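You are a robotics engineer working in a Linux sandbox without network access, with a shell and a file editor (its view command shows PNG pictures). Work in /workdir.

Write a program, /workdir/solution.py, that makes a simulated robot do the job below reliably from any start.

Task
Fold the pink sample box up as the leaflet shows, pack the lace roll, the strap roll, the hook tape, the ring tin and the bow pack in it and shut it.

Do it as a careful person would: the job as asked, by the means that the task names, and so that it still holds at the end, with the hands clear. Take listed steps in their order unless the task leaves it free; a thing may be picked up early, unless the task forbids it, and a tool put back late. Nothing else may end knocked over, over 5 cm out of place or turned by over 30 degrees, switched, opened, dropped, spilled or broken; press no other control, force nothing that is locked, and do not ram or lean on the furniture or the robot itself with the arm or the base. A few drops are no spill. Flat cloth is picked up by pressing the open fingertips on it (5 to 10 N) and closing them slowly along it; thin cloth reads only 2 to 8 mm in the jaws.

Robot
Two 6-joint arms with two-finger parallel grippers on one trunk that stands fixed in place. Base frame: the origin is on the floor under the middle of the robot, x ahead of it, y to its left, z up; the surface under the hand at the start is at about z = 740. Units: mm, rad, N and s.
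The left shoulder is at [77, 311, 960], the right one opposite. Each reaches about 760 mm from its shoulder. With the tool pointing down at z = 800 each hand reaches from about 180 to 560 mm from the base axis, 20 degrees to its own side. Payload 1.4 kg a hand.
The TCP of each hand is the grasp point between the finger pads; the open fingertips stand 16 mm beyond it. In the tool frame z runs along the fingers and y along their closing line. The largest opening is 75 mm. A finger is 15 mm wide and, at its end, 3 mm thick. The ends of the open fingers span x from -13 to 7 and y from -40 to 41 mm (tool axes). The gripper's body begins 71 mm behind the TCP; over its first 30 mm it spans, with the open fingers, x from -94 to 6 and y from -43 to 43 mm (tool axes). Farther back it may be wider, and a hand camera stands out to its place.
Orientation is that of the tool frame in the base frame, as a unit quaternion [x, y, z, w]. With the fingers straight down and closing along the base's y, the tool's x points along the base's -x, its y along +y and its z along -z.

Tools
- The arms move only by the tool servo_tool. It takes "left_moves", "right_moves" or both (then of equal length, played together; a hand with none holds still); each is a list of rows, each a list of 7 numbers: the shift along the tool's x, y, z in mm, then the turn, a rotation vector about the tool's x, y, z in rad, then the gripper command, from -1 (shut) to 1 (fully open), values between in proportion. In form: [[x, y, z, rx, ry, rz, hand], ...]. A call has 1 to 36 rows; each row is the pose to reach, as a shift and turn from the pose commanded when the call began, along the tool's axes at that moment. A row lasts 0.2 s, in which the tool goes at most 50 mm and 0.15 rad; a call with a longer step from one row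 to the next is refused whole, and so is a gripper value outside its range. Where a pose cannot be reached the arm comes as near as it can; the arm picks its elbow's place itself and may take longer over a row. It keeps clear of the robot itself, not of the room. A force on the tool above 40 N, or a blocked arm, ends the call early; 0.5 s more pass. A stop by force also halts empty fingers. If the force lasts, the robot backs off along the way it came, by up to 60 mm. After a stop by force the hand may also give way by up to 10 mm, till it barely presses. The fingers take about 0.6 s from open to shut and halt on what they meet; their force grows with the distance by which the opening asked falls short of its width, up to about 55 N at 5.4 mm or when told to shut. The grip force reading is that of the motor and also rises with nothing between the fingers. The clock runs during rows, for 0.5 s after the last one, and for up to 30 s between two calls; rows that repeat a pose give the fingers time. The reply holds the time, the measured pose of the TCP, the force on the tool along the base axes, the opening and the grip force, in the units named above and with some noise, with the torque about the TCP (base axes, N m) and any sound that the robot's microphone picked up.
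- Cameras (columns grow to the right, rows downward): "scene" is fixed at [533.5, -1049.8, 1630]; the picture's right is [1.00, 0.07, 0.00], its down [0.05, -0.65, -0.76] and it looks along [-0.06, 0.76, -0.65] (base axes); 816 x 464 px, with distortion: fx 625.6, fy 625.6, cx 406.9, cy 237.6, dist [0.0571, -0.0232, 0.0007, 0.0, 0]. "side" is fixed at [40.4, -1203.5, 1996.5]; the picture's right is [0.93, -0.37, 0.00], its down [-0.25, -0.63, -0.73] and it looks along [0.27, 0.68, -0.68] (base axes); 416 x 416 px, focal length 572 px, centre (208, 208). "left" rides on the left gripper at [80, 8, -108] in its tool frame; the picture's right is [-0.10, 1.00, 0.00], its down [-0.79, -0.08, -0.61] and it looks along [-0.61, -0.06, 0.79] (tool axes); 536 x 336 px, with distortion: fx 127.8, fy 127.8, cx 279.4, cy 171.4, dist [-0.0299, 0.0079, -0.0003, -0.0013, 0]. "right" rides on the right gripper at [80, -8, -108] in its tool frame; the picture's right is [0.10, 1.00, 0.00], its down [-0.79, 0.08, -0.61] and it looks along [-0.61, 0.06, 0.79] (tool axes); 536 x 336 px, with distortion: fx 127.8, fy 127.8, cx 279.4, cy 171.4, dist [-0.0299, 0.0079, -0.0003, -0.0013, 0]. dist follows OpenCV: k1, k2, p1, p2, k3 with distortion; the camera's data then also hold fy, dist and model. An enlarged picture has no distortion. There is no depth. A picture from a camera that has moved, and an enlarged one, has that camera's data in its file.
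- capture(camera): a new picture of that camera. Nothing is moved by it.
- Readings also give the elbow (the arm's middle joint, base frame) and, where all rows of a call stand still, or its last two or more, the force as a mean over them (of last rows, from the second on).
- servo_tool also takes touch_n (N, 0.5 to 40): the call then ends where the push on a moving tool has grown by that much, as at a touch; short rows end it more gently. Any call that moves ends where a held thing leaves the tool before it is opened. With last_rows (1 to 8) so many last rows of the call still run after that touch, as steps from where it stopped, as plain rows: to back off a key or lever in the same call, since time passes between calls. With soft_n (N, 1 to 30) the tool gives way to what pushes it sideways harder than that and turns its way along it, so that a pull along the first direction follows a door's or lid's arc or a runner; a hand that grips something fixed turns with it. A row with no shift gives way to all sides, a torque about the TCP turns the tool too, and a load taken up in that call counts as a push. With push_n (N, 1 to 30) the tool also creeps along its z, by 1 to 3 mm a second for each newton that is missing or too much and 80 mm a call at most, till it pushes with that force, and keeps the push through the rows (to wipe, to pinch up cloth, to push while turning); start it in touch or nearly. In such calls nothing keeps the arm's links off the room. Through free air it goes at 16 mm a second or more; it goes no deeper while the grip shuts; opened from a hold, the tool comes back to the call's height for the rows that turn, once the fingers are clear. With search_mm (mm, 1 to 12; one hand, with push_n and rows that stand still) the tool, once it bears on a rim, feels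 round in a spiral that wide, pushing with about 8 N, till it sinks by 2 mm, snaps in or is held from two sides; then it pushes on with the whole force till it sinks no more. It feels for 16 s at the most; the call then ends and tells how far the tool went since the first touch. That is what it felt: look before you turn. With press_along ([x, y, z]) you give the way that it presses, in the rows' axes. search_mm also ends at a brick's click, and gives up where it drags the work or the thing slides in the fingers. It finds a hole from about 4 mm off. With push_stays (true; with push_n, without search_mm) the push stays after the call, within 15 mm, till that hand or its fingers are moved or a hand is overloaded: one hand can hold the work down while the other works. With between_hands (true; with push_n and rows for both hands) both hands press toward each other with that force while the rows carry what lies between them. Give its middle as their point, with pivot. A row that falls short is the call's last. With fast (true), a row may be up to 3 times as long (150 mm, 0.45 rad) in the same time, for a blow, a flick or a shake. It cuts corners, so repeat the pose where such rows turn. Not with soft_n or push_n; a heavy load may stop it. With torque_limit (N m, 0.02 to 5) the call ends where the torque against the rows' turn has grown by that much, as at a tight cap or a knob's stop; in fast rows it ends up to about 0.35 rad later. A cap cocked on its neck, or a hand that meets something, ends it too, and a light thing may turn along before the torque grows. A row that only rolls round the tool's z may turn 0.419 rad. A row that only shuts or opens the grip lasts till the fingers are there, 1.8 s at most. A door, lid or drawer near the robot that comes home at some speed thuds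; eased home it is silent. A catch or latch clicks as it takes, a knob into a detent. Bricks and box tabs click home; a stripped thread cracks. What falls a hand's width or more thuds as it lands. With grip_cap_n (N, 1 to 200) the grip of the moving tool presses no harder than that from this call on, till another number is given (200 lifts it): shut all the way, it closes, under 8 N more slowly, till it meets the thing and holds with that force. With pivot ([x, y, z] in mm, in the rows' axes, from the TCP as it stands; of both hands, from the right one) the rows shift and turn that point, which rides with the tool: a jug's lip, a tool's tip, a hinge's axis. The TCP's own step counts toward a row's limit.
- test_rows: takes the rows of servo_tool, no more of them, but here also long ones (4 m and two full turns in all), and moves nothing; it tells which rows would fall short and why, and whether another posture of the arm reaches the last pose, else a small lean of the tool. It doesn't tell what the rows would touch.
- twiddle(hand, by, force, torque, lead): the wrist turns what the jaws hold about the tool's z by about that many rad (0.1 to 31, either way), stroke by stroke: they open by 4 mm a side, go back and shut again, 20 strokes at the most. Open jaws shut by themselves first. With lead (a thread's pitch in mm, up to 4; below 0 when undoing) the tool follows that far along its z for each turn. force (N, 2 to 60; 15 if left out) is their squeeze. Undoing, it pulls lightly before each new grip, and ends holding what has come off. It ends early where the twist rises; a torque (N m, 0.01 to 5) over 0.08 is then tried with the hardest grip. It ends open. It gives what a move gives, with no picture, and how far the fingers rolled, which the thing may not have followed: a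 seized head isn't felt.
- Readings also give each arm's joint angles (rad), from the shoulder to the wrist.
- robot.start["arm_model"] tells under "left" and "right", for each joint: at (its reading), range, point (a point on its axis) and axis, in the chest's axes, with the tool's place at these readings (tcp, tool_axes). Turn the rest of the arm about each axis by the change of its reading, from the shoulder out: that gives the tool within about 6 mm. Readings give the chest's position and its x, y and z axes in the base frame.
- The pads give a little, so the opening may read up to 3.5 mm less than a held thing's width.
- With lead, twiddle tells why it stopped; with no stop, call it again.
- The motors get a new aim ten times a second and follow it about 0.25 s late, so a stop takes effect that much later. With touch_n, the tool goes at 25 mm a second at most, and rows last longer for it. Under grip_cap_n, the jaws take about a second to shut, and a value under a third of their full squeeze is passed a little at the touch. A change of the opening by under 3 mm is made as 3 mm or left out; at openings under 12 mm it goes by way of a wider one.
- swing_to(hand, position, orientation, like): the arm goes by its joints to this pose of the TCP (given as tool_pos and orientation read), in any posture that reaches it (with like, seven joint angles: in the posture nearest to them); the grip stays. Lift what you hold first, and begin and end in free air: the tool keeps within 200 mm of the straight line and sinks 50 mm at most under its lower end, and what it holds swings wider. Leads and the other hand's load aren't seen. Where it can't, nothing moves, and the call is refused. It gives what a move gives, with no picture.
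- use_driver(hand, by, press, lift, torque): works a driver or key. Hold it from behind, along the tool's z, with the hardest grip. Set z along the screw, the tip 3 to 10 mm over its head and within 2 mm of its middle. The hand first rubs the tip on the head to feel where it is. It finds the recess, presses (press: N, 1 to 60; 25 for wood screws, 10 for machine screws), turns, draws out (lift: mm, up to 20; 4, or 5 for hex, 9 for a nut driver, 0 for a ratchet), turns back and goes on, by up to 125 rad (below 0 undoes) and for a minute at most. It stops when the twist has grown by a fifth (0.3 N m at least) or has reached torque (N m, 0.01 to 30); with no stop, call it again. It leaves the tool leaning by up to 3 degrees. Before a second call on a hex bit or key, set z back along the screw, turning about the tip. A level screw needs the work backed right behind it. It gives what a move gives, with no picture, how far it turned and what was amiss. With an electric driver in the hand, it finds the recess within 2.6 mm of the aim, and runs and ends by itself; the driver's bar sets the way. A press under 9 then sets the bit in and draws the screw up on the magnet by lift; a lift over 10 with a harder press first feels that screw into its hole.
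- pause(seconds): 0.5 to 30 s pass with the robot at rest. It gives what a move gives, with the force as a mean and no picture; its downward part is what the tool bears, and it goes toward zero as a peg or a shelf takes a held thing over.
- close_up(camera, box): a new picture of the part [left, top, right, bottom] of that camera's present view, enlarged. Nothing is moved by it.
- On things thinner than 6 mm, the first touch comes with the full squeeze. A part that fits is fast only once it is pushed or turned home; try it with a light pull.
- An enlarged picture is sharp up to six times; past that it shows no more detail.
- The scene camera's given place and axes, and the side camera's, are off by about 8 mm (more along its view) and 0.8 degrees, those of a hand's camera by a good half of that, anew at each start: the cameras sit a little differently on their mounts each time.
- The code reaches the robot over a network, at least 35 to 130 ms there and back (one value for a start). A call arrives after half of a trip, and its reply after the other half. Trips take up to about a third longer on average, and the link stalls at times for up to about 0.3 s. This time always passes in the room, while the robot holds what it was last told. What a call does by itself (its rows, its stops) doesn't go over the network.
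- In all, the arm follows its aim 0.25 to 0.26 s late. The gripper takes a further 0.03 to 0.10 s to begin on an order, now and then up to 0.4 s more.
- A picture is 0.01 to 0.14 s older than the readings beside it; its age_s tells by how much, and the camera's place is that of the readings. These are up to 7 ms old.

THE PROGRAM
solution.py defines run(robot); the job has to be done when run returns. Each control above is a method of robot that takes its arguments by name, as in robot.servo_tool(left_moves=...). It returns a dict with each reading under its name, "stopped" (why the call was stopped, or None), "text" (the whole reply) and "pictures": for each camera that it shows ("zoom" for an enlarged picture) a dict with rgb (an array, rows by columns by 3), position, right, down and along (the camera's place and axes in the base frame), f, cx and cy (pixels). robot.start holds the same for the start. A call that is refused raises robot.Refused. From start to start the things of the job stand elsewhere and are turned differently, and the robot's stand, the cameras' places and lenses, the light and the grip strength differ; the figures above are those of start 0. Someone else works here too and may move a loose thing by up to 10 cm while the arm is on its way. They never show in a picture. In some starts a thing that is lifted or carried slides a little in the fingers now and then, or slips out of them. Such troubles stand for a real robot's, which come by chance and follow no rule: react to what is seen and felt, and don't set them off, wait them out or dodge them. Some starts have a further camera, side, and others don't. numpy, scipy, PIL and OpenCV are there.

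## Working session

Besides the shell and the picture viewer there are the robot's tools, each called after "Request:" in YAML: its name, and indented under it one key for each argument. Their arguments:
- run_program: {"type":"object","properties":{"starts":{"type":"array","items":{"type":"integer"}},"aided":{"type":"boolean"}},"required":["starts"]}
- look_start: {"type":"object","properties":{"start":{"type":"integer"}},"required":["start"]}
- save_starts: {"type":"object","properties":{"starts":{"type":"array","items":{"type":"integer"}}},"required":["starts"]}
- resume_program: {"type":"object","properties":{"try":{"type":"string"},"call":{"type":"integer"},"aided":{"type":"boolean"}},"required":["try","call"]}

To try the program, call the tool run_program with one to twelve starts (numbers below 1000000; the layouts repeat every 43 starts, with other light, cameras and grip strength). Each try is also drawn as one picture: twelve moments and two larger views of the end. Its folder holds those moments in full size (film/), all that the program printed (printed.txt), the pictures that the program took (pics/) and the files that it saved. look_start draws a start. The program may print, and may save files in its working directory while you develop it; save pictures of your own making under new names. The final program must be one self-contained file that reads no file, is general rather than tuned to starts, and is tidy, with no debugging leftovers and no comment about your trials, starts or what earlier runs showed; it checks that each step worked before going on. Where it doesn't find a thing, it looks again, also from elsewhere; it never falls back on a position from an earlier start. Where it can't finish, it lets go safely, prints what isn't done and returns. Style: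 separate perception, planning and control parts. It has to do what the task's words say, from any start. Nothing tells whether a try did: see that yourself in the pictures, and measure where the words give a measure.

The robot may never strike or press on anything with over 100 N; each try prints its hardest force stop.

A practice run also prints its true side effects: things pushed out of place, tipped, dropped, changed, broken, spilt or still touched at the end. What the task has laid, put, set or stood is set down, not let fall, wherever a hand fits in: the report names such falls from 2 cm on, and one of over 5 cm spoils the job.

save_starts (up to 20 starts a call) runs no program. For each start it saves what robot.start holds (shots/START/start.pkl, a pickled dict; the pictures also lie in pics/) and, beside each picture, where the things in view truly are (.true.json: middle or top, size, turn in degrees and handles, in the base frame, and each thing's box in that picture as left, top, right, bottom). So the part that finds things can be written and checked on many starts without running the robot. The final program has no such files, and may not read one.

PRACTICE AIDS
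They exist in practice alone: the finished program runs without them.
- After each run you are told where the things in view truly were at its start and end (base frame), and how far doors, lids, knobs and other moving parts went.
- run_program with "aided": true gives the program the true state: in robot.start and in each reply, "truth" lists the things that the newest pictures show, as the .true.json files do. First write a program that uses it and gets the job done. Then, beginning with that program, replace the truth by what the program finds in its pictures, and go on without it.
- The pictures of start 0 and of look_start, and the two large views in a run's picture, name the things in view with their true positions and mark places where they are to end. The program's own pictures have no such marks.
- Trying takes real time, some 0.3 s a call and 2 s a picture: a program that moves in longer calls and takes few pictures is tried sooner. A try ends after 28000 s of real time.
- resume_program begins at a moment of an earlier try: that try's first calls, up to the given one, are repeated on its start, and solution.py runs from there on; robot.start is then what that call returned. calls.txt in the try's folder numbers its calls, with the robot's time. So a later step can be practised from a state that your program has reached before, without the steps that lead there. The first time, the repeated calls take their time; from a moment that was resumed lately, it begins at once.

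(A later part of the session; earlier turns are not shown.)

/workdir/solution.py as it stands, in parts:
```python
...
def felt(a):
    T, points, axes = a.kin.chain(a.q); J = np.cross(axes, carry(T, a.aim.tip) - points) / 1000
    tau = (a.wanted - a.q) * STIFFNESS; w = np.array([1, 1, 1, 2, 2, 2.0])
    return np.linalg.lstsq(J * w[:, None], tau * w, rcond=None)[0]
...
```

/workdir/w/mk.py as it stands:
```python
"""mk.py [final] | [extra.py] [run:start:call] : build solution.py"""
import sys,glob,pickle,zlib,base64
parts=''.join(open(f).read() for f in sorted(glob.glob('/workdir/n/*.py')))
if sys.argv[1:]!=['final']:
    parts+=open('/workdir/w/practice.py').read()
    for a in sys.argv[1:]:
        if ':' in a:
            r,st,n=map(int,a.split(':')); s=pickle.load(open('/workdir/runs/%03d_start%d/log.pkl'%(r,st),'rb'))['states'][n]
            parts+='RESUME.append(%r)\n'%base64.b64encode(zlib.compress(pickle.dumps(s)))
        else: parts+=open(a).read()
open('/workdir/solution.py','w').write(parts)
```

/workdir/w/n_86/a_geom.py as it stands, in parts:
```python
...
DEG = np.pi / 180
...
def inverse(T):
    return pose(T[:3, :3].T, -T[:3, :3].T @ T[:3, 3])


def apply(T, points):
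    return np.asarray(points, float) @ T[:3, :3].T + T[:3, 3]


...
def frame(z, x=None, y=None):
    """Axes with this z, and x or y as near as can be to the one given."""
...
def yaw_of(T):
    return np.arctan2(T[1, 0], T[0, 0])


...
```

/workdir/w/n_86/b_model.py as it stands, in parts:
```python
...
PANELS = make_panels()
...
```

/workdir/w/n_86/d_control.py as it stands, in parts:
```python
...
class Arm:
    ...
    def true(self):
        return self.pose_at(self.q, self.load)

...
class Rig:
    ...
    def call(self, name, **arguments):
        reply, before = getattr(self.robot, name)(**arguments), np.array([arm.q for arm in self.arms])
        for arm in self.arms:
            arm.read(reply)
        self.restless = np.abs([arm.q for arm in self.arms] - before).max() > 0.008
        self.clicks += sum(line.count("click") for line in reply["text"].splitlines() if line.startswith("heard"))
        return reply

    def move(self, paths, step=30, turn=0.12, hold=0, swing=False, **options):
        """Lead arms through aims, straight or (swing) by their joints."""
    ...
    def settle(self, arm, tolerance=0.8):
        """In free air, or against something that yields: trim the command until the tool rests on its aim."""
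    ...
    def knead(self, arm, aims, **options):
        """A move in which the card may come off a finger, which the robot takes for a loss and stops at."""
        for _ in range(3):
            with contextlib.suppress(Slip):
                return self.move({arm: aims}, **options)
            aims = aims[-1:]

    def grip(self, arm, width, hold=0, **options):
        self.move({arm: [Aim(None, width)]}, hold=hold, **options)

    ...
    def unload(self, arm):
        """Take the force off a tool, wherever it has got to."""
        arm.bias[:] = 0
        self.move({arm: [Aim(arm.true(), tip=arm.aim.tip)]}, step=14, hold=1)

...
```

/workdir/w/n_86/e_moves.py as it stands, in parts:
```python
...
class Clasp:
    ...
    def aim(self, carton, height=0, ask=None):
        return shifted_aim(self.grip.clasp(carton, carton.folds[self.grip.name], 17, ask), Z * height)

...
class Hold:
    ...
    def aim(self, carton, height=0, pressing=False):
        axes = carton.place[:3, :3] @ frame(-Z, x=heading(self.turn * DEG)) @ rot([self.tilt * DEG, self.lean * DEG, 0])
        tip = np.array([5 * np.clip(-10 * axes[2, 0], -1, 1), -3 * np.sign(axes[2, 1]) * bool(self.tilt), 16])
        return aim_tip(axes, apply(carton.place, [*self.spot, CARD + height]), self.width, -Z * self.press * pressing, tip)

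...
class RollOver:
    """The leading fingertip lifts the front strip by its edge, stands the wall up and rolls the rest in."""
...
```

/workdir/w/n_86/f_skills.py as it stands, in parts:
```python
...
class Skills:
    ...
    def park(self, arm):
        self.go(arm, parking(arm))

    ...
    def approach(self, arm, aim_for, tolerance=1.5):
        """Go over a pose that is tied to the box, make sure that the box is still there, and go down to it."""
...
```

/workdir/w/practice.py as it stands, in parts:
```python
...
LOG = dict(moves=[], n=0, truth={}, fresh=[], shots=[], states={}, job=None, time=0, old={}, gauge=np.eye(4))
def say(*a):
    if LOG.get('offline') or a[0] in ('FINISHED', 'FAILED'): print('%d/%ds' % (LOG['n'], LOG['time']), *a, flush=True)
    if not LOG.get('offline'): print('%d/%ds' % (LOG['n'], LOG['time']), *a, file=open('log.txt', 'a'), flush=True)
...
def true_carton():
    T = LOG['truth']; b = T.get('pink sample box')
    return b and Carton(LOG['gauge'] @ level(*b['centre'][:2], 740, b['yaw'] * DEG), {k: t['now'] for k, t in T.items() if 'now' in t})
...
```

```bash
cd /workdir && cat > w/tabs.py <<'E'

def tab(a, tag):
    LOG['job'].rig.call('close_up', camera=a.side, box=[100, 0, 436, 200])
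    t = true_carton(); P = inverse(t.place); e = apply(P @ t.frame('inner wall'), PANELS['inner wall'].edge)
    say('  ', tag, (apply(P @ a.true(), a.aim.tip) + [0, 81.6, 0]).round(), 'w%.1f/%.0f' % (a.width, a.squeeze), 'F', (P[:3, :3] @ felt(a))[1:],
        '%.1f/%.1f/%.1f' % tuple(t.folds[k] for k in RollOver.PANELS[:3]), '' if 'inner wall' in LOG['fresh'] else '?', 'TAB in %.2f z %.2f' % (e[1] + 81.6, e[2]), t.place[:2, 3].round(), round(yaw_of(t.place) / DEG))
E
cat > w/z8.py <<'E'

def main(job):
    rig, skills = job.rig, job.skills
    arm = job.arms[1]; roll = RollOver(arm, -1, -8, 0); skills.park(job.arms[0]); tab(arm, 'begin')
    carton = skills.approach(arm, lambda c: roll.aim(c, (19, 60, 0, 30, 0, 0)), 0.8)
    rig.move({arm: [roll.aim(carton, (19, 20, 0, 30, 0, 0))]}, step=12, hold=1); rig.settle(arm); tab(arm, 'down')
    for S in (10, 15, 20):
        rig.knead(arm, [roll.aim(carton, (8, 20, 0, 10, 0, 0), 0)], step=8, hold=6, grip_cap_n=S); tab(arm, 'cap %d' % S)
    for down in (8, 14, 20, 26, 30):
        rig.knead(arm, [roll.aim(carton, (8, 20, 0, 10, 0, down), 0)], step=8, hold=3); tab(arm, 'push %d' % down)
        if rig.clicks >= 2: break
    rig.unload(arm); tab(arm, 'unloaded')
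    rig.grip(arm, 28, hold=2); tab(arm, 'open')
    raise Stop
E
python3 w/mk.py w/tabs.py w/z8.py 86:8:718
```

```text
(no output)
```

Request:
resume_program:
  try: "086_start8"
  call: 718
  aided: true

```text
start 8: the program ran to its end; ended at 1261 s after 1 calls; force stops 0; side effects: none; picture: runs/089_start8/film.png
truly, at the start (base frame, mm): pink sample box middle [437.0, 170.0, 741.0], turned 17.0 degrees; lace roll middle [688.0, 434.0, 752.0], turned 0.0 degrees; pink sample box inside top [436.0, 172.0, 743.0], turned 17.0 degrees; strap roll middle [524.0, 506.0, 749.0], turned -83.0 degrees; hook tape middle [338.0, -212.0, 754.0], turned -118.0 degrees; ring tin middle [365.0, -137.0, 750.0], turned -81.0 degrees; bow pack middle [412.0, -317.0, 751.0], turned -5.0 degrees; pink sample box left back ear middle [288.0, 232.0, 741.0], turned to 0.0 degrees (shut 90.0, open 0.0); pink sample box left side middle [318.0, 133.0, 741.0], turned to 0.0 degrees (shut 90.0, open 0.0); pink sample box back wall middle [406.0, 270.0, 741.0], turned to -0.0 degrees (shut 90.0, open 0.0); pink sample box left front ear middle [350.0, 31.0, 741.0], turned to -0.0 degrees (shut 90.0, open 0.0); pink sample box left lid wing middle [266.0, 333.0, 741.0], turned to 0.0 degrees (shut 90.0, open 0.0); pink sample box lid middle [376.0, 364.0, 741.0], turned to -0.0 degrees (shut 90.0, open 0.0); pink sample box front wall middle [468.0, 71.0, 741.0], turned to -0.0 degrees (shut 90.0, open 0.0); pink sample box right back ear middle [524.0, 306.0, 741.0], turned to 0.0 degrees (shut 90.0, open 0.0); pink sample box wall top middle [476.0, 46.0, 741.0], turned to -0.0 degrees (shut 90.0, open 0.0)
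truly, at the end (base frame, mm): pink sample box middle [380.0, 21.0, 742.0], turned -10.0 degrees; lace roll middle [688.0, 434.0, 752.0], turned 0.0 degrees; pink sample box inside top [381.0, 22.0, 743.0], turned -10.0 degrees; strap roll middle [524.0, 506.0, 749.0], turned -83.0 degrees; hook tape middle [318.0, -331.0, 754.0], turned -137.0 degrees; ring tin middle [378.0, -392.0, 750.0], turned -144.0 degrees; bow pack middle [412.0, -317.0, 751.0], turned -5.0 degrees; pink sample box wall top middle [366.0, -57.0, 788.0], turned to 70.3 degrees (shut 90.0, open 0.0); pink sample box left side middle [280.0, 39.0, 764.0], turned to 88.3 degrees (shut 90.0, open 0.0); pink sample box inner wall middle [367.0, -52.0, 767.0], turned to 106.9 degrees (shut 90.0, open 0.0); pink sample box front wall middle [365.0, -60.0, 764.0], turned to 89.6 degrees (shut 90.0, open 0.0); pink sample box left back ear middle [319.0, 113.0, 765.0], turned to 85.9 degrees (shut 90.0, open 0.0); pink sample box right side middle [481.0, 2.0, 764.0], turned to 88.3 degrees (shut 90.0, open 0.0); pink sample box back wall middle [399.0, 123.0, 742.0], turned to 0.1 degrees (shut 90.0, open 0.0); pink sample box right back ear middle [470.0, 85.0, 765.0], turned to 86.5 degrees (shut 90.0, open 0.0); pink sample box lid middle [417.0, 221.0, 742.0], turned to -0.1 degrees (shut 90.0, open 0.0)
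truly, parts that move: pink sample box left back ear turns from 90 (shut) to 0 (open) degrees: 0 at the start, 0 to 85.9 on the way, 85.9 at the end; pink sample box left side turns from 90 (shut) to 0 (open) degrees: 0 at the start, 0 to 88.3 on the way, 88.3 at the end; pink sample box back wall turns from 90 (shut) to 0 (open) degrees: -0 at the start, -0 to 0.1 on the way, 0.1 at the end; pink sample box left front ear turns from 90 (shut) to 0 (open) degrees: -0 at the start, -0 to -0 on the way, -0 at the end; pink sample box left lid wing turns from 90 (shut) to 0 (open) degrees: 0 at the start, 0 to 0 on the way, 0 at the end; pink sample box lid turns from 90 (shut) to 0 (open) degrees: -0 at the start, -0.1 to -0 on the way, -0.1 at the end; pink sample box front wall turns from 90 (shut) to 0 (open) degrees: -0 at the start, -0 to 89.6 on the way, 89.6 at the end; pink sample box right back ear turns from 90 (shut) to 0 (open) degrees: 0 at the start, 0 to 86.5 on the way, 86.5 at the end
Traceback (most recent call last):
  File "solution.py", line 2963, in run
    main(job); say('FINISHED')
    ~~~~^^^^^
  File "solution.py", line 2985, in main
    arm = job.arms[1]; roll = RollOver(arm, -1, -8, 0); skills.park(job.arms[0]); tab(arm, 'begin')
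                                                                                  ~~~^^^^^^^^^^^^^^
  File "solution.py", line 2980, in tab
    say('  ', tag, (apply(P @ a.true(), a.aim.tip) + [0, 81.6, 0]).round(), 'w%.1f/%.0f' % (a.width, a.squeeze), 'F', (P[:3, :3] @ felt(a))[1:],
                                                                                                                                   ^^^^
NameError: name 'felt' is not defined
```

```bash
cd /workdir && python3 w/mk.py w/snap.py w/tabs.py w/z8.py 86:8:718
```

```text
(no output)
```

Request:
resume_program:
  try: "086_start8"
  call: 718
  aided: true

```text
start 8: the program ran to its end; ended at 1294 s after 32 calls; force stops 0; side effects: trim box front is still touched; trim box inner is still touched; picture: runs/090_start8/film.png
truly, at the start (base frame, mm): pink sample box middle [437.0, 170.0, 741.0], turned 17.0 degrees; lace roll middle [688.0, 434.0, 752.0], turned 0.0 degrees; pink sample box inside top [436.0, 172.0, 743.0], turned 17.0 degrees; strap roll middle [524.0, 506.0, 749.0], turned -83.0 degrees; hook tape middle [338.0, -212.0, 754.0], turned -118.0 degrees; ring tin middle [365.0, -137.0, 750.0], turned -81.0 degrees; bow pack middle [412.0, -317.0, 751.0], turned -5.0 degrees; pink sample box left back ear middle [288.0, 232.0, 741.0], turned to 0.0 degrees (shut 90.0, open 0.0); pink sample box left side middle [318.0, 133.0, 741.0], turned to 0.0 degrees (shut 90.0, open 0.0); pink sample box back wall middle [406.0, 270.0, 741.0], turned to -0.0 degrees (shut 90.0, open 0.0); pink sample box left front ear middle [350.0, 31.0, 741.0], turned to -0.0 degrees (shut 90.0, open 0.0); pink sample box left lid wing middle [266.0, 333.0, 741.0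], turned to 0.0 degrees (shut 90.0, open 0.0); pink sample box lid middle [376.0, 364.0, 741.0], turned to -0.0 degrees (shut 90.0, open 0.0); pink sample box front wall middle [468.0, 71.0, 741.0], turned to -0.0 degrees (shut 90.0, open 0.0); pink sample box right back ear middle [524.0, 306.0, 741.0], turned to 0.0 degrees (shut 90.0, open 0.0); pink sample box wall top middle [476.0, 46.0, 741.0], turned to -0.0 degrees (shut 90.0, open 0.0)
truly, at the end (base frame, mm): pink sample box middle [380.0, 15.0, 741.0], turned -10.0 degrees; lace roll middle [688.0, 434.0, 752.0], turned 0.0 degrees; pink sample box inside top [380.0, 17.0, 743.0], turned -10.0 degrees; strap roll middle [524.0, 506.0, 749.0], turned -83.0 degrees; hook tape middle [318.0, -331.0, 754.0], turned -137.0 degrees; ring tin middle [378.0, -392.0, 750.0], turned -144.0 degrees; bow pack middle [412.0, -317.0, 751.0], turned -5.0 degrees; pink sample box inner wall middle [368.0, -49.0, 771.0], turned to 82.7 degrees (shut 90.0, open 0.0); pink sample box wall top middle [365.0, -64.0, 788.0], turned to 67.3 degrees (shut 90.0, open 0.0); pink sample box front wall middle [365.0, -66.0, 764.0], turned to 87.1 degrees (shut 90.0, open 0.0); pink sample box left front ear middle [293.0, -49.0, 765.0], turned to 89.3 degrees (shut 90.0, open 0.0); pink sample box right side middle [481.0, -3.0, 764.0], turned to 88.2 degrees (shut 90.0, open 0.0); pink sample box left side middle [280.0, 34.0, 764.0], turned to 88.2 degrees (shut 90.0, open 0.0); pink sample box right back ear middle [470.0, 80.0, 765.0], turned to 86.4 degrees (shut 90.0, open 0.0); pink sample box left back ear middle [319.0, 108.0, 765.0], turned to 85.9 degrees (shut 90.0, open 0.0); pink sample box back wall middle [399.0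, 118.0, 741.0], turned to -0.0 degrees (shut 90.0, open 0.0)
truly, parts that move: pink sample box left back ear turns from 90 (shut) to 0 (open) degrees: 0 at the start, 0 to 85.9 on the way, 85.9 at the end; pink sample box left side turns from 90 (shut) to 0 (open) degrees: 0 at the start, 0 to 88.4 on the way, 88.2 at the end; pink sample box back wall turns from 90 (shut) to 0 (open) degrees: -0 at the start, -0.1 to 0.1 on the way, -0 at the end; pink sample box left front ear turns from 90 (shut) to 0 (open) degrees: -0 at the start, -0 to 89.6 on the way, 89.3 at the end; pink sample box left lid wing turns from 90 (shut) to 0 (open) degrees: 0 at the start, 0 to 0.1 on the way, 0.1 at the end; pink sample box lid turns from 90 (shut) to 0 (open) degrees: -0 at the start, -0.1 to -0 on the way, -0.1 at the end; pink sample box front wall turns from 90 (shut) to 0 (open) degrees: -0 at the start, -0 to 90 on the way, 87.1 at the end; pink sample box right back ear turns from 90 (shut) to 0 (open) degrees: 0 at the start, 0 to 86.5 on the way, 86.4 at the end
750/1294s FINISHED stop
```

```bash
cd /workdir && cut -c1-170 runs/090_start8/log.txt
```

```text
719/0s    begin [-50.  52. 155.] w74.8/0 F [-0.2 -0.1] 89.6/70.3/106.9  TAB in 8.20 z 5.70 [373.  22.] -9
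722/1264s  see r  0.99/195/0.00 (373 22 -10) fw=89 wt=84 iw=96 rs=87 rfe=90 rbe=86 ls=90 lfe=80 lbe=85 | err [0.4 0.3 0.8] -0.9 wt:+13 iw:-11 lfe:-9 0.6s
730/1274s    down [-1. 19. 20.] w30.6/0 F [-0.3  0.9] 89.6/70.3/106.9  TAB in 8.20 z 5.70 [373.  22.] -9
732/1276s    cap 10 [-1.  9. 20.] w9.0/10 F [-0.1  0.9] 90.0/70.0/110.0  TAB in 6.11 z 5.62 [373.  20.] -9
734/1278s    cap 15 [-1.  9. 20.] w9.0/11 F [-0.1  0.9] 90.0/70.0/110.0  TAB in 6.11 z 5.62 [373.  20.] -9
736/1280s    cap 20 [-1.  9. 20.] w8.6/38 F [-0.   0.9] 90.0/70.0/110.1  TAB in 6.03 z 5.62 [373.  20.] -9
738/1282s    push 8 [-1. 11. 20.] w8.6/37 F [-0.5 -6.9] 90.0/70.2/109.9  TAB in 6.04 z 5.60 [373.  20.] -9
740/1284s    push 14 [ 0. 11. 21.] w8.6/38 F [ -0.4 -13.2] 90.0/70.2/109.9  TAB in 6.04 z 5.60 [373.  20.] -9
742/1286s    push 20 [ 0. 12. 21.] w8.6/38 F [ -0.4 -19.5] 90.0/70.3/109.8  TAB in 6.04 z 5.59 [373.  20.] -9
744/1288s    push 26 [-1. 11. 21.] w8.6/38 F [ -0.8 -25.4] 90.0/70.8/109.4  TAB in 5.99 z 5.54 [373.  20.] -9
746/1290s    push 30 [-1. 11. 18.] w8.6/37 F [ -1.2 -27.9] 90.0/71.7/108.5  TAB in 6.02 z 5.44 [373.  20.] -9
748/1292s    unloaded [-2. 11. 21.] w8.6/38 F [-0.  -1.3] 89.9/71.6/108.5  TAB in 6.09 z 5.46 [374.  21.] -9
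750/1294s    open [-2. 17. 21.] w27.7/0 F [-0.2 -1.3] 87.1/67.3/82.7  TAB in 27.04 z 13.08 [373.  16.] -9
750/1294s FINISHED stop
750/1294s == state: finding the blank and the things
```

```bash
cd /workdir && cat > w/z8.py <<'E'

def main(job):
    rig, skills = job.rig, job.skills
    arm = job.arms[1]; roll = RollOver(arm, -1, -8, 0); skills.park(job.arms[0]); tab(arm, 'begin')
    carton = skills.approach(arm, lambda c: roll.aim(c, (19, 60, 0, 30, 0, 0)), 0.8)
    rig.move({arm: [roll.aim(carton, (19, 24, 0, 30, 0, 0))]}, step=12, hold=1); rig.settle(arm); tab(arm, 'down')
    for ask in (9, 8.4, 7.8, 7.0, 6.0):
        rig.knead(arm, [roll.aim(carton, (8, 24, 0, 10, 0, 0), ask)], step=8, hold=6, grip_cap_n=200); tab(arm, 'ask %.1f' % ask)
        for h, down in ((20, 8), (14, 14), (8, 18)):
            rig.knead(arm, [roll.aim(carton, (8, h, 0, 10, 0, down), ask)], step=5, hold=3); tab(arm, '   push %d' % down)
        if rig.clicks >= 2: break
        rig.unload(arm)
        rig.grip(arm, 14, hold=2); tab(arm, '   open')
        rig.move({arm: [roll.aim(carton, (10, 24, 0, 14, 0, 0))]}, step=12, hold=1)
    raise Stop
E
python3 w/mk.py w/snap.py w/tabs.py w/z8.py 86:8:718
```

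```text
(no output)
```

Request:
resume_program:
  try: "086_start8"
  call: 718
  aided: true

```text
start 8: the program ran to its end; ended at 1313 s after 44 calls; force stops 0; side effects: trim box is still touched; trim box front is still touched; trim box inner is still touched; picture: runs/091_start8/film.png
truly, at the start (base frame, mm): pink sample box middle [437.0, 170.0, 741.0], turned 17.0 degrees; lace roll middle [688.0, 434.0, 752.0], turned 0.0 degrees; pink sample box inside top [436.0, 172.0, 743.0], turned 17.0 degrees; strap roll middle [524.0, 506.0, 749.0], turned -83.0 degrees; hook tape middle [338.0, -212.0, 754.0], turned -118.0 degrees; ring tin middle [365.0, -137.0, 750.0], turned -81.0 degrees; bow pack middle [412.0, -317.0, 751.0], turned -5.0 degrees; pink sample box left back ear middle [288.0, 232.0, 741.0], turned to 0.0 degrees (shut 90.0, open 0.0); pink sample box left side middle [318.0, 133.0, 741.0], turned to 0.0 degrees (shut 90.0, open 0.0); pink sample box back wall middle [406.0, 270.0, 741.0], turned to -0.0 degrees (shut 90.0, open 0.0); pink sample box left front ear middle [350.0, 31.0, 741.0], turned to -0.0 degrees (shut 90.0, open 0.0); pink sample box left lid wing middle [266.0, 333.0, 741.0], turned to 0.0 degrees (shut 90.0, open 0.0); pink sample box lid middle [376.0, 364.0, 741.0], turned to -0.0 degrees (shut 90.0, open 0.0); pink sample box front wall middle [468.0, 71.0, 741.0], turned to -0.0 degrees (shut 90.0, open 0.0); pink sample box right back ear middle [524.0, 306.0, 741.0], turned to 0.0 degrees (shut 90.0, open 0.0); pink sample box wall top middle [476.0, 46.0, 741.0], turned to -0.0 degrees (shut 90.0, open 0.0)
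truly, at the end (base frame, mm): pink sample box middle [380.0, 18.0, 741.0], turned -10.0 degrees; lace roll middle [688.0, 434.0, 752.0], turned 0.0 degrees; pink sample box inside top [381.0, 20.0, 743.0], turned -10.0 degrees; strap roll middle [524.0, 506.0, 749.0], turned -83.0 degrees; hook tape middle [318.0, -331.0, 754.0], turned -137.0 degrees; ring tin middle [378.0, -392.0, 750.0], turned -144.0 degrees; bow pack middle [412.0, -317.0, 751.0], turned -5.0 degrees; pink sample box front wall middle [366.0, -62.0, 764.0], turned to 89.6 degrees (shut 90.0, open 0.0); pink sample box inner wall middle [367.0, -56.0, 765.0], turned to 99.6 degrees (shut 90.0, open 0.0); pink sample box wall top middle [366.0, -59.0, 787.0], turned to 80.9 degrees (shut 90.0, open 0.0); pink sample box left front ear middle [294.0, -46.0, 765.0], turned to 89.6 degrees (shut 90.0, open 0.0); pink sample box right side middle [481.0, 0.0, 764.0], turned to 88.7 degrees (shut 90.0, open 0.0); pink sample box left side middle [280.0, 36.0, 764.0], turned to 88.7 degrees (shut 90.0, open 0.0); pink sample box right back ear middle [470.0, 83.0, 764.0], turned to 86.4 degrees (shut 90.0, open 0.0); pink sample box left back ear middle [319.0, 111.0, 764.0], turned to 85.8 degrees (shut 90.0, open 0.0); pink sample box back wall middle [399.0, 121.0, 741.0], turned to -0.0 degrees (shut 90.0, open 0.0)
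truly, parts that move: pink sample box left back ear turns from 90 (shut) to 0 (open) degrees: 0 at the start, 0 to 85.9 on the way, 85.8 at the end; pink sample box left side turns from 90 (shut) to 0 (open) degrees: 0 at the start, 0 to 88.7 on the way, 88.7 at the end; pink sample box back wall turns from 90 (shut) to 0 (open) degrees: -0 at the start, -0.6 to 0.4 on the way, -0 at the end; pink sample box left front ear turns from 90 (shut) to 0 (open) degrees: -0 at the start, -0 to 90 on the way, 89.6 at the end; pink sample box left lid wing turns from 90 (shut) to 0 (open) degrees: 0 at the start, 0 to 0.1 on the way, 0.1 at the end; pink sample box lid turns from 90 (shut) to 0 (open) degrees: -0 at the start, -0.1 to -0 on the way, -0.1 at the end; pink sample box front wall turns from 90 (shut) to 0 (open) degrees: -0 at the start, -0 to 90.1 on the way, 89.6 at the end; pink sample box right back ear turns from 90 (shut) to 0 (open) degrees: 0 at the start, 0 to 86.5 on the way, 86.4 at the end
762/1313s FINISHED stop
```

```bash
cd /workdir && cut -c1-170 runs/091_start8/log.txt
```

```text
719/0s    begin [-50.  52. 155.] w74.8/0 F [-0.2 -0.1] 89.6/70.3/106.9  TAB in 8.20 z 5.70 [373.  22.] -9
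722/1264s  see r  1.00/197/0.00 (373 21 -10) fw=89 wt=84 iw=96 rs=87 rfe=90 rbe=86 ls=89 lfe=80 lbe=85 | err [0.7 0.1 0.6] -1.0 wt:+13 iw:-11 lfe:-10 0.6s
728/1272s    down [ 0. 18. 25.] w30.6/0 F [-0.   0.5] 89.6/70.3/106.9  TAB in 8.20 z 5.70 [373.  22.] -9
729/1274s NOTE ['stopped in row 4 (right hand): the held thing left the tool; the commanded pose is now the measured one']
731/1276s    ask 9.0 [ 1. 10. 27.] w9.5/14 F [ 0.  -0.2] 89.9/69.5/108.9  TAB in 7.29 z 5.71 [373.  21.] -9
733/1278s       push 8 [ 1. 11. 26.] w9.2/14 F [  0.3 -10. ] 89.9/69.5/109.0  TAB in 7.21 z 5.70 [373.  21.] -9
734/1281s NOTE ['stopped in row 8 (right hand): the held thing left the tool; the commanded pose is now the measured one']
736/1284s       push 14 [ 0. 10.  6.] w8.4/58 F [-0.8 -8.9] 90.1/78.3/102.3  TAB in 5.92 z 4.71 [372.  18.] -9
738/1286s       push 18 [ 1. 11.  6.] w8.4/58 F [ -0.4 -16.1] 90.1/78.3/102.2  TAB in 5.99 z 4.71 [372.  18.] -9
741/1289s       open [ 1. 11.  6.] w14.3/0 F [0.1 0.2] 89.5/77.6/101.3  TAB in 7.15 z 4.87 [372.  17.] -9
744/1293s    ask 8.4 [-3.  9. 23.] w8.8/33 F [0.2 0.4] 89.9/77.2/103.2  TAB in 6.03 z 4.85 [373.  18.] -9
746/1295s       push 8 [-2. 10. 24.] w8.8/33 F [  0.7 -10. ] 89.8/77.1/103.3  TAB in 6.02 z 4.87 [373.  18.] -9
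748/1297s       push 14 [-2. 12. 24.] w8.8/33 F [  0.8 -19.2] 89.9/77.2/103.2  TAB in 6.03 z 4.85 [373.  18.] -9
750/1300s       push 18 [-2. 11. 24.] w8.8/33 F [  1.2 -26. ] 90.0/77.8/102.6  TAB in 6.05 z 4.77 [373.  18.] -9
753/1303s       open [-2. 10. 24.] w13.9/0 F [ 0.1 -0.4] 89.5/77.5/101.4  TAB in 7.15 z 4.88 [373.  18.] -9
756/1306s    ask 7.8 [-1.  9. 25.] w9.2/9 F [ 0.1 -0.2] 89.7/77.5/102.8  TAB in 6.10 z 4.84 [373.  20.] -9
757/1308s NOTE ['heard: click, click']
758/1308s       push 8 [-0.  9. 24.] w9.2/10 F [ 0.6 -9.9] 89.6/80.3/100.2  TAB in 6.01 z 4.54 [373.  20.] -9
760/1311s       push 14 [ 1. 11.  9.] w9.2/9 F [ -0.3 -11.2] 89.6/80.8/99.6  TAB in 6.09 z 4.48 [373.  19.] -9
762/1313s       push 18 [ 1. 12.  6.] w9.2/9 F [ -0.5 -16.5] 89.6/80.9/99.6  TAB in 6.02 z 4.47 [373.  19.] -9
762/1313s FINISHED stop
762/1313s == state: finding the blank and the things
```

```bash
cd /workdir && cat > w/z8.py <<'E'

def main(job):
    rig, skills = job.rig, job.skills
    arm = job.arms[1]; roll = RollOver(arm, -1, -8, 0); skills.park(job.arms[0]); tab(arm, 'begin')
    carton = skills.approach(arm, lambda c: roll.aim(c, (19, 60, 0, 30, 0, 0)), 0.8)
    rig.move({arm: [roll.aim(carton, (19, 14, 0, 30, 0, 0))]}, step=12, hold=1); rig.settle(arm); tab(arm, 'down')
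    rig.knead(arm, [roll.aim(carton, (8, 14, 0, 10, 0, 0), 0)], step=8, hold=4, grip_cap_n=30); tab(arm, 'hard')
    rig.knead(arm, [roll.aim(carton, (17, 14, 0, 24, 0, 0))], step=8, hold=2); tab(arm, 'splay')
    rig.knead(arm, [roll.aim(carton, (8, 14, 0, 10, 0, 0), 0)], step=8, hold=4, grip_cap_n=30); tab(arm, 'hard')
    for S in (11, 13, 10, 15):
        rig.knead(arm, [roll.aim(carton, (10, h, 0, 14, 0, 0)) for h in (10, 10, 22)], step=8, hold=1); tab(arm, 'up')
        rig.knead(arm, [roll.aim(carton, (8, 22, 0, 10, 0, 0), 0)], step=8, hold=5, grip_cap_n=S); tab(arm, 'cap %d' % S)
        rig.knead(arm, [roll.aim(carton, (8, h, 0, 10, 0, down), 0) for h, down in ((20, 7), (6, 12))], step=5, hold=3); tab(arm, '   slid')
        if rig.clicks >= 2: break
    raise Stop
E
python3 w/mk.py w/snap.py w/tabs.py w/z8.py 86:8:718
```

```text
(no output)
```

Request:
resume_program:
  try: "086_start8"
  call: 718
  aided: true

```text
start 8: the program ran to its end; ended at 1309 s after 40 calls; force stops 0; side effects: trim box front is still touched; trim box inner is still touched; picture: runs/092_start8/film.png
truly, at the start (base frame, mm): pink sample box middle [437.0, 170.0, 741.0], turned 17.0 degrees; lace roll middle [688.0, 434.0, 752.0], turned 0.0 degrees; pink sample box inside top [436.0, 172.0, 743.0], turned 17.0 degrees; strap roll middle [524.0, 506.0, 749.0], turned -83.0 degrees; hook tape middle [338.0, -212.0, 754.0], turned -118.0 degrees; ring tin middle [365.0, -137.0, 750.0], turned -81.0 degrees; bow pack middle [412.0, -317.0, 751.0], turned -5.0 degrees; pink sample box left back ear middle [288.0, 232.0, 741.0], turned to 0.0 degrees (shut 90.0, open 0.0); pink sample box left side middle [318.0, 133.0, 741.0], turned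 to 0.0 degrees (shut 90.0, open 0.0); pink sample box back wall middle [406.0, 270.0, 741.0], turned to -0.0 degrees (shut 90.0, open 0.0); pink sample box left front ear middle [350.0, 31.0, 741.0], turned to -0.0 degrees (shut 90.0, open 0.0); pink sample box left lid wing middle [266.0, 333.0, 741.0], turned to 0.0 degrees (shut 90.0, open 0.0); pink sample box lid middle [376.0, 364.0, 741.0], turned to -0.0 degrees (shut 90.0, open 0.0); pink sample box front wall middle [468.0, 71.0, 741.0], turned to -0.0 degrees (shut 90.0, open 0.0); pink sample box right back ear middle [524.0, 306.0, 741.0], turned to 0.0 degrees (shut 90.0, open 0.0); pink sample box wall top middle [476.0, 46.0, 741.0], turned to -0.0 degrees (shut 90.0, open 0.0)
truly, at the end (base frame, mm): pink sample box middle [379.0, 20.0, 742.0], turned -10.0 degrees; lace roll middle [688.0, 434.0, 752.0], turned 0.0 degrees; pink sample box inside top [380.0, 21.0, 743.0], turned -10.0 degrees; strap roll middle [524.0, 506.0, 749.0], turned -83.0 degrees; hook tape middle [318.0, -331.0, 754.0], turned -137.0 degrees; ring tin middle [378.0, -392.0, 750.0], turned -144.0 degrees; bow pack middle [412.0, -317.0, 751.0], turned -5.0 degrees; pink sample box wall top middle [365.0, -58.0, 787.0], turned to 80.7 degrees (shut 90.0, open 0.0); pink sample box inner wall middle [366.0, -54.0, 766.0], turned to 99.8 degrees (shut 90.0, open 0.0); pink sample box front wall middle [365.0, -61.0, 764.0], turned to 89.6 degrees (shut 90.0, open 0.0); pink sample box left front ear middle [293.0, -44.0, 765.0], turned to 89.6 degrees (shut 90.0, open 0.0); pink sample box right side middle [480.0, 1.0, 764.0], turned to 88.7 degrees (shut 90.0, open 0.0); pink sample box left side middle [279.0, 38.0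, 764.0], turned to 88.7 degrees (shut 90.0, open 0.0); pink sample box right back ear middle [469.0, 84.0, 765.0], turned to 86.4 degrees (shut 90.0, open 0.0); pink sample box left back ear middle [318.0, 112.0, 765.0], turned to 85.9 degrees (shut 90.0, open 0.0); pink sample box back wall middle [398.0, 122.0, 742.0], turned to -0.1 degrees (shut 90.0, open 0.0)
truly, parts that move: pink sample box left back ear turns from 90 (shut) to 0 (open) degrees: 0 at the start, 0 to 85.9 on the way, 85.9 at the end; pink sample box left side turns from 90 (shut) to 0 (open) degrees: 0 at the start, 0 to 88.7 on the way, 88.7 at the end; pink sample box back wall turns from 90 (shut) to 0 (open) degrees: -0 at the start, -0.2 to 1.3 on the way, -0.1 at the end; pink sample box left front ear turns from 90 (shut) to 0 (open) degrees: -0 at the start, -0 to 90.3 on the way, 89.6 at the end; pink sample box left lid wing turns from 90 (shut) to 0 (open) degrees: 0 at the start, 0 to 0.1 on the way, 0.1 at the end; pink sample box lid turns from 90 (shut) to 0 (open) degrees: -0 at the start, -0.1 to -0 on the way, -0.1 at the end; pink sample box front wall turns from 90 (shut) to 0 (open) degrees: -0 at the start, -0 to 90.4 on the way, 89.6 at the end; pink sample box right back ear turns from 90 (shut) to 0 (open) degrees: 0 at the start, 0 to 86.5 on the way, 86.4 at the end
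758/1309s FINISHED stop
```

```bash
cd /workdir && cut -c1-170 runs/092_start8/log.txt
```

```text
719/0s    begin [-50.  52. 155.] w74.8/0 F [-0.2 -0.1] 89.6/70.3/106.9  TAB in 8.20 z 5.70 [373.  22.] -9
722/1264s  see r  1.00/196/0.00 (373 21 -10) fw=89 wt=84 iw=96 rs=87 rfe=90 rbe=86 ls=89 lfe=80 lbe=85 | err [0.7 0.1 0.7] -1.0 wt:+13 iw:-11 rs:-2 lfe:-9 0.5s
728/1271s    down [-0. 19. 17.] w30.6/0 F [-0.2  0.4] 89.6/70.3/106.9  TAB in 8.20 z 5.70 [373.  22.] -9
730/1273s    hard [-1.  9. 17.] w8.6/39 F [0.  0.1] 90.0/70.2/109.9  TAB in 6.04 z 5.60 [373.  21.] -9
732/1274s    splay [-0. 23. 18.] w23.8/1 F [-0.2 -0.3] 87.8/67.7/89.1  TAB in 22.71 z 10.24 [373.  17.] -9
734/1276s    hard [-0. 10. 17.] w8.8/27 F [-0.2  0. ] 89.9/70.4/109.7  TAB in 6.04 z 5.59 [374.  22.] -9
736/1278s    up [-1. 15. 25.] w14.1/2 F [-0.3  0.5] 89.0/72.2/99.2  TAB in 12.57 z 6.09 [372.  18.] -9
738/1280s    cap 11 [-0. 12. 24.] w11.7/9 F [-0.3  0.5] 89.4/70.2/104.5  TAB in 10.06 z 5.89 [372.  19.] -9
740/1284s       slid [ 1. 13. 14.] w11.9/10 F [  0.4 -14.6] 90.0/69.4/105.8  TAB in 9.70 z 5.84 [371.  17.] -9
742/1286s    up [-1. 14. 23.] w14.5/4 F [-0.5  1.4] 89.2/71.9/100.7  TAB in 11.68 z 5.94 [373.  17.] -9
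744/1288s    cap 13 [-1. 12. 24.] w13.0/8 F [-0.3  0.5] 89.4/70.4/104.0  TAB in 10.29 z 5.89 [373.  18.] -9
746/1292s       slid [ 1. 11.  5.] w8.8/23 F [  0.2 -10.8] 90.4/70.7/109.4  TAB in 6.09 z 5.51 [369.  13.] -10
748/1294s    up [ 1. 14. 24.] w13.9/0 F [-0.3  0.9] 89.7/72.8/105.9  TAB in 7.17 z 5.37 [372.  17.] -9
750/1297s    cap 10 [ 1. 10. 24.] w9.0/19 F [-0.2  0.8] 89.8/72.9/107.3  TAB in 6.05 z 5.33 [372.  20.] -9
752/1300s       slid [ 2. 11. 23.] w9.0/20 F [  1.2 -19.2] 89.7/79.8/100.6  TAB in 6.08 z 4.58 [372.  20.] -9
753/1303s NOTE ['heard: click, click']
754/1303s    up [ 1. 14. 24.] w14.1/0 F [-0.3  0.6] 89.4/80.6/98.4  TAB in 7.13 z 4.54 [372.  18.] -9
756/1305s    cap 15 [ 1.  9. 25.] w9.2/17 F [-0.3  0.5] 89.6/80.7/99.8  TAB in 6.02 z 4.49 [372.  21.] -9
758/1309s       slid [ 2. 10. 24.] w9.2/17 F [  1.2 -19.5] 89.6/80.7/99.8  TAB in 6.02 z 4.49 [372.  21.] -9
758/1309s FINISHED stop
758/1309s == state: finding the blank and the things
```

```bash
cd /workdir && sed -n '155,235p' runs/086_start8/log.txt | grep -v -E "things|blank" | cut -c1-190
```

```text
697/1224s  see r  1.00/190/0.00 (372 20 -9) fw=93 wt=84 iw=96 rs=88 rfe=90 rbe=85 ls=90 lfe=86 | err [-0.6 -0.9  2.2] -0.7 fw:+3 wt:+14 iw:-12 rbe:-2 lfe:-3 0.9s
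718/1260s  see r  1.01/212/0.00 (373 22 -10) fw=89 | err [ 0.7  0.3 -0.2] -0.7 wt:+13 iw:-11 lfe:-3 0.9s
718/1260s == state: bending up the left lid wing
718/1260s >> raise_panel Straddle(l name=left lid wing side=1 lean=12 along=25) 55 128 cost 1.1
722/1271s  see l  1.01/120/0.00 (375 20 -10)  | err [ 2.3 -1.1  0. ] -0.9  0.2s
734/1291s  see l  1.02/91/0.00 (375 23 -9)  | err [ 4.3  0.5 -0.1] -0.3  0.3s
734/1291s   stroke dip 3 sq 19 peak 128 reached 62.5/14 19.8/0 true 0
745/1311s  see l  1.02/90/0.00 (374 24 -9)  | err [4.3 0.2 0. ] 0.1  0.2s
745/1311s   stroke dip 3 sq 19 peak 128 reached 61.6/16 18.7/0 true 0
755/1330s  see l  1.02/90/0.00 (372 26 -9)  | err [ 4.8  0.8 -0.2] 0.2 rs:+2 ls:+4 0.2s
755/1330s   stroke dip 3 sq 19 peak 128 reached 55.7/14 19.4/0 true 0
760/1337s  see l  0.96/226/0.01 (367 24 -9) fw=69 wt=72 rbe=88 ls=86 lfe=92 | err [-0.3 -1.6  1.7] -0.1  1.8s
763/1343s  see l  0.90/198/0.00 (368 24 -9) fw=46 rs=84 rfe=97 lfe=100 | err [ 0.3 -0.8  0.2] 0.1 fw:-7 wt:+20 iw:+33 rfe:+14 2.5s
767/1354s  see r  0.88/228/0.01 (367 27 -9) fw=51 | err [-0.1  1.8  0.1] -0.0 wt:+19 iw:+33 rfe:+14 lfe:+17 3.2s
767/1354s == state: locking the front wall
767/1354s best_place from cost 10.0: stay [] 52s
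779/1399s  see l  0.96/259/0.01 (367 24 -9) wt=55 iw=59 | err [-0.9 -0.9 -0.5] -0.0 rs:-2 2.3s
783/1409s  see r  0.99/214/0.01 (368 26 -9)  | err [0.1 0.6 0.6] -0.2 wt:+2 iw:-5 rs:-2 rfe:+13 lfe:+16 1.0s
794/1421s  see l  0.92/229/0.00 (368 24 -8)  | err [ 0.3 -1.2  0.1] 0.4 wt:+2 iw:-5 lfe:+16 2.3s
794/1421s  see r  1.00/249/0.00 (368 23 -9)  | err [ 0.3 -1.8  0.1] 0.1 wt:+2 iw:-5 lfe:+16 0.2s
804/1431s  see l  0.91/161/0.01 (367 26 -9) wt=52 iw=35 | err [-0.2  0.4  0.3] 0.3 iw:-28 1.0s
804/1431s  see r  1.00/127/0.00 (367 23 -9)  | err [-1.  -1.8 -0.1] -0.3 iw:-27 0.1s
804/1431s == state: locking the front wall
804/1431s best_place from cost 2.2: stay [] 44s
804/1431s >> lock_front RollOver(r name=front wall side=-1 lean=-16 along=20) Hold(l lean=12 spot=(0, 35) turn=270 tilt=-25) cost 3.7
808/1470s  see l  0.87/142/0.01 (369 25 -9) iw=60 | err [ 1.2 -0.6 -0.6] -0.1 wt:+2 iw:-3 rfe:+14 1.4s
814/1482s  see r  0.98/190/0.00 (367 26 -9)  | err [-0.7  1.2 -0.1] 0.1 wt:+2 iw:-4 lfe:+14 0.1s
826/1506s  see r  1.00/195/0.01 (369 27 -9) fw=57 lfe=97 | err [ 1.6 -0.6  0.1] -0.3 wt:+18 iw:-20 rfe:+14 lfe:+13 0.9s
826/1506s TROUBLE the wall has got away
826/1506s        822 l tip [-1. 30. 85.] aim [-0. 29. 85.] F [ 0.  0. -2.] ask 0 w 0.0/45
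826/1506s        823 l tip [ 61.  12. 190.] aim [ 58.  13. 186.] F [ 9. -1.  1.] ask 0 w 0.0/44
826/1506s        824 l tip [-174.  368.  216.] aim [-175.  369.  216.] F [0. 1. 1.] ask 75 w 74.4/0
839/1526s  see l  0.96/235/0.01 (372 30 -9) fw=53 iw=55 | err [ 0.7 -1.1 -0.7] -0.2 wt:+8 iw:-10 rfe:+15 lfe:+14 2.1s
843/1537s  see r  1.00/213/0.00 (371 32 -9) wt=49 | err [-0.2  0.3  0.7] -0.3 wt:+7 iw:-11 rs:-2 rfe:+15 lfe:+15 0.8s
854/1549s  see l  0.92/252/0.01 (371 29 -9) wt=31 iw=48 ls=83 | err [-0.5 -2.1  1. ] 0.2 wt:-11 iw:-16 1.5s
854/1549s  see r  1.00/241/0.02 (372 29 -9)  | err [ 0.5 -2.8  0. ] -0.0 wt:-11 iw:-17 0.4s
864/1559s  see l  0.91/164/0.00 (371 32 -9) wt=34 rs=81 | err [-0.2  0.9 -1. ] -0.0 wt:-9 iw:-14 1.0s
864/1559s  see r  0.99/121/0.00 (370 29 -9) iw=51 | err [-1.9 -2.8 -0.1] -0.5 wt:-8 iw:-14 0.1s
864/1559s == state: locking the front wall
864/1559s best_place from cost 2.4: stay [] 39s
864/1559s >> lock_front RollOver(r name=front wall side=-1 lean=0 along=-20) Hold(l lean=24 spot=(-20, 35) turn=240 tilt=0) cost 2.9
868/1597s  see l  0.88/149/0.01 (371 30 -9) iw=71 | err [-0.6 -0.9 -0.1] -0.2 wt:-7 iw:+6 rs:-3 lfe:+17 1.0s
875/1609s  see r  1.00/147/0.00 (380 31 -9)  | err [ 0.   1.8 -0. ] -0.1 wt:-8 iw:+5 rfe:+10 rbe:+6 lfe:+17 0.1s
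888/1633s  see r  0.99/151/0.00 (382 31 -9)  | err [1.2 1.2 0. ] -0.5 wt:+6 iw:-12 rfe:+16 lfe:+16 0.9s
888/1633s TROUBLE the wall has got away
888/1633s        884 l tip [ -4.  24. 265.] aim [ -5.  23. 266.] F [-5.  1. -3.] ask 60 w 60.3/0
888/1633s        885 l tip [-188.  362.  270.] aim [-189.  362.  270.] F [1. 1. 1.] ask 75 w 75.0/0
888/1633s        886 l tip [-187.  362.  215.] aim [-188.  362.  215.] F [1. 1. 1.] ask 75 w 75.0/0
901/1652s  see l  0.96/283/0.01 (380 31 -9) wt=36 | err [-0.8 -0.8 -0.2] -0.2 rs:-3 1.8s
905/1662s  see r  0.99/211/0.00 (381 32 -9)  | err [0.4 0.2 0.9] -0.4 wt:-7 iw:+5 rs:-3 rfe:+14 lfe:+16 0.8s
916/1674s  see l  0.90/238/0.01 (381 30 -9) wt=33 iw=42 ls=64 lbe=84 | err [ 0.7 -1.   0.5] 0.1 wt:-9 iw:-23 ls:-19 lfe:+16 1.7s
916/1674s  see r  0.99/234/0.02 (381 29 -9) ls=83 | err [ 0.7 -2.   0.1] -0.2 wt:-9 iw:-23 lfe:+16 0.2s
926/1683s  see l  0.94/172/0.00 (381 32 -9) wt=36 iw=46 | err [ 0.4  1.1 -1.4] -0.2 wt:-6 iw:-19 0.6s
926/1683s  see r  1.00/126/0.00 (378 30 -9)  | err [-2.2 -1.9 -0. ] -0.5 wt:-6 iw:-18 0.1s
926/1683s == state: locking the front wall
926/1683s best_place from cost 4.9: (array([350.,   0.]), -20) [] 39s
926/1683s >> draw Clasp(l name=right side side=-1 lean=10 along=-30) cost 0.1
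930/1722s  see l  0.83/168/0.02 (383 29 -9) wt=53 iw=51 rfe=102 | err [ 2.7 -2.   0.7] -0.3 wt:+11 iw:-14 rs:-2 rfe:+20 1.6s
940/1737s  see l  0.87/179/0.01 (354 1 -20)  | err [ 2.6 -1.7  1.6] 0.0 wt:+11 iw:-13 rfe:+21 1.6s
940/1737s >> lock_front RollOver(r name=front wall side=-1 lean=8 along=20) Hold(l lean=12 spot=(0, 20) turn=210 tilt=25) cost 3.4
947/1748s  see l  0.87/143/0.01 (353 2 -20)  | err [ 0.8 -0.6  1.5] 0.3 wt:+11 iw:-12 lfe:+15 1.4s
952/1758s  see r  0.99/133/0.00 (352 5 -20)  | err [0.5 1.8 0.9] 0.2 wt:+11 iw:-12 lfe:+15 0.1s
965/1783s  see r  0.98/153/0.00 (354 4 -20) fw=50 iw=60 | err [1.9 1.4 0.9] -0.1 wt:+19 iw:-17 rfe:+21 lfe:+15 0.8s
965/1783s TROUBLE the wall has got away
965/1783s        961 l tip [ -2.  14. 270.] aim [ -2.  12. 269.] F [-3. -1. -2.] ask 0 w 0.0/41
965/1783s        962 l tip [-236.  355.  271.] aim [-235.  354.  270.] F [0. 1. 0.] ask 75 w 75.0/0
965/1783s        963 l tip [-236.  355.  216.] aim [-235.  355.  215.] F [1. 1. 1.] ask 75 w 75.0/0
978/1802s  see l  0.85/210/0.01 (352 6 -19)  | err [-0.1  1.7 -0.5] 0.4 wt:+10 iw:-7 rfe:+20 lfe:+14 2.8s
982/1815s  see r  0.99/186/0.00 (352 4 -20) wt=50 iw=56 | err [-0.2 -0.2 -0. ] 0.0 wt:+8 iw:-8 rfe:+20 lfe:+14 1.4s
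993/1828s  see l  0.96/271/0.01 (352 2 -19) wt=25 rfe=60 | err [ 0.  -1.6  1. ] 0.6 wt:-17 iw:-10 rfe:-21 lfe:+13 2.0s
993/1828s  see r  0.99/244/0.02 (351 3 -20)  | err [-0.6 -0.8  0.3] 0.0 wt:-16 iw:-10 rfe:-22 lfe:+13 0.3s
1003/1838s  see l  0.97/164/0.00 (353 6 -19) wt=29 | err [ 1.4  1.8 -1.6] 0.4 wt:-14 iw:-8 rfe:-22 0.1s
1003/1838s  see r  0.97/126/0.01 (352 4 -20)  | err [-0.3 -0.5 -0.1] -0.1 wt:-14 iw:-8 rfe:-20 0.1s
```

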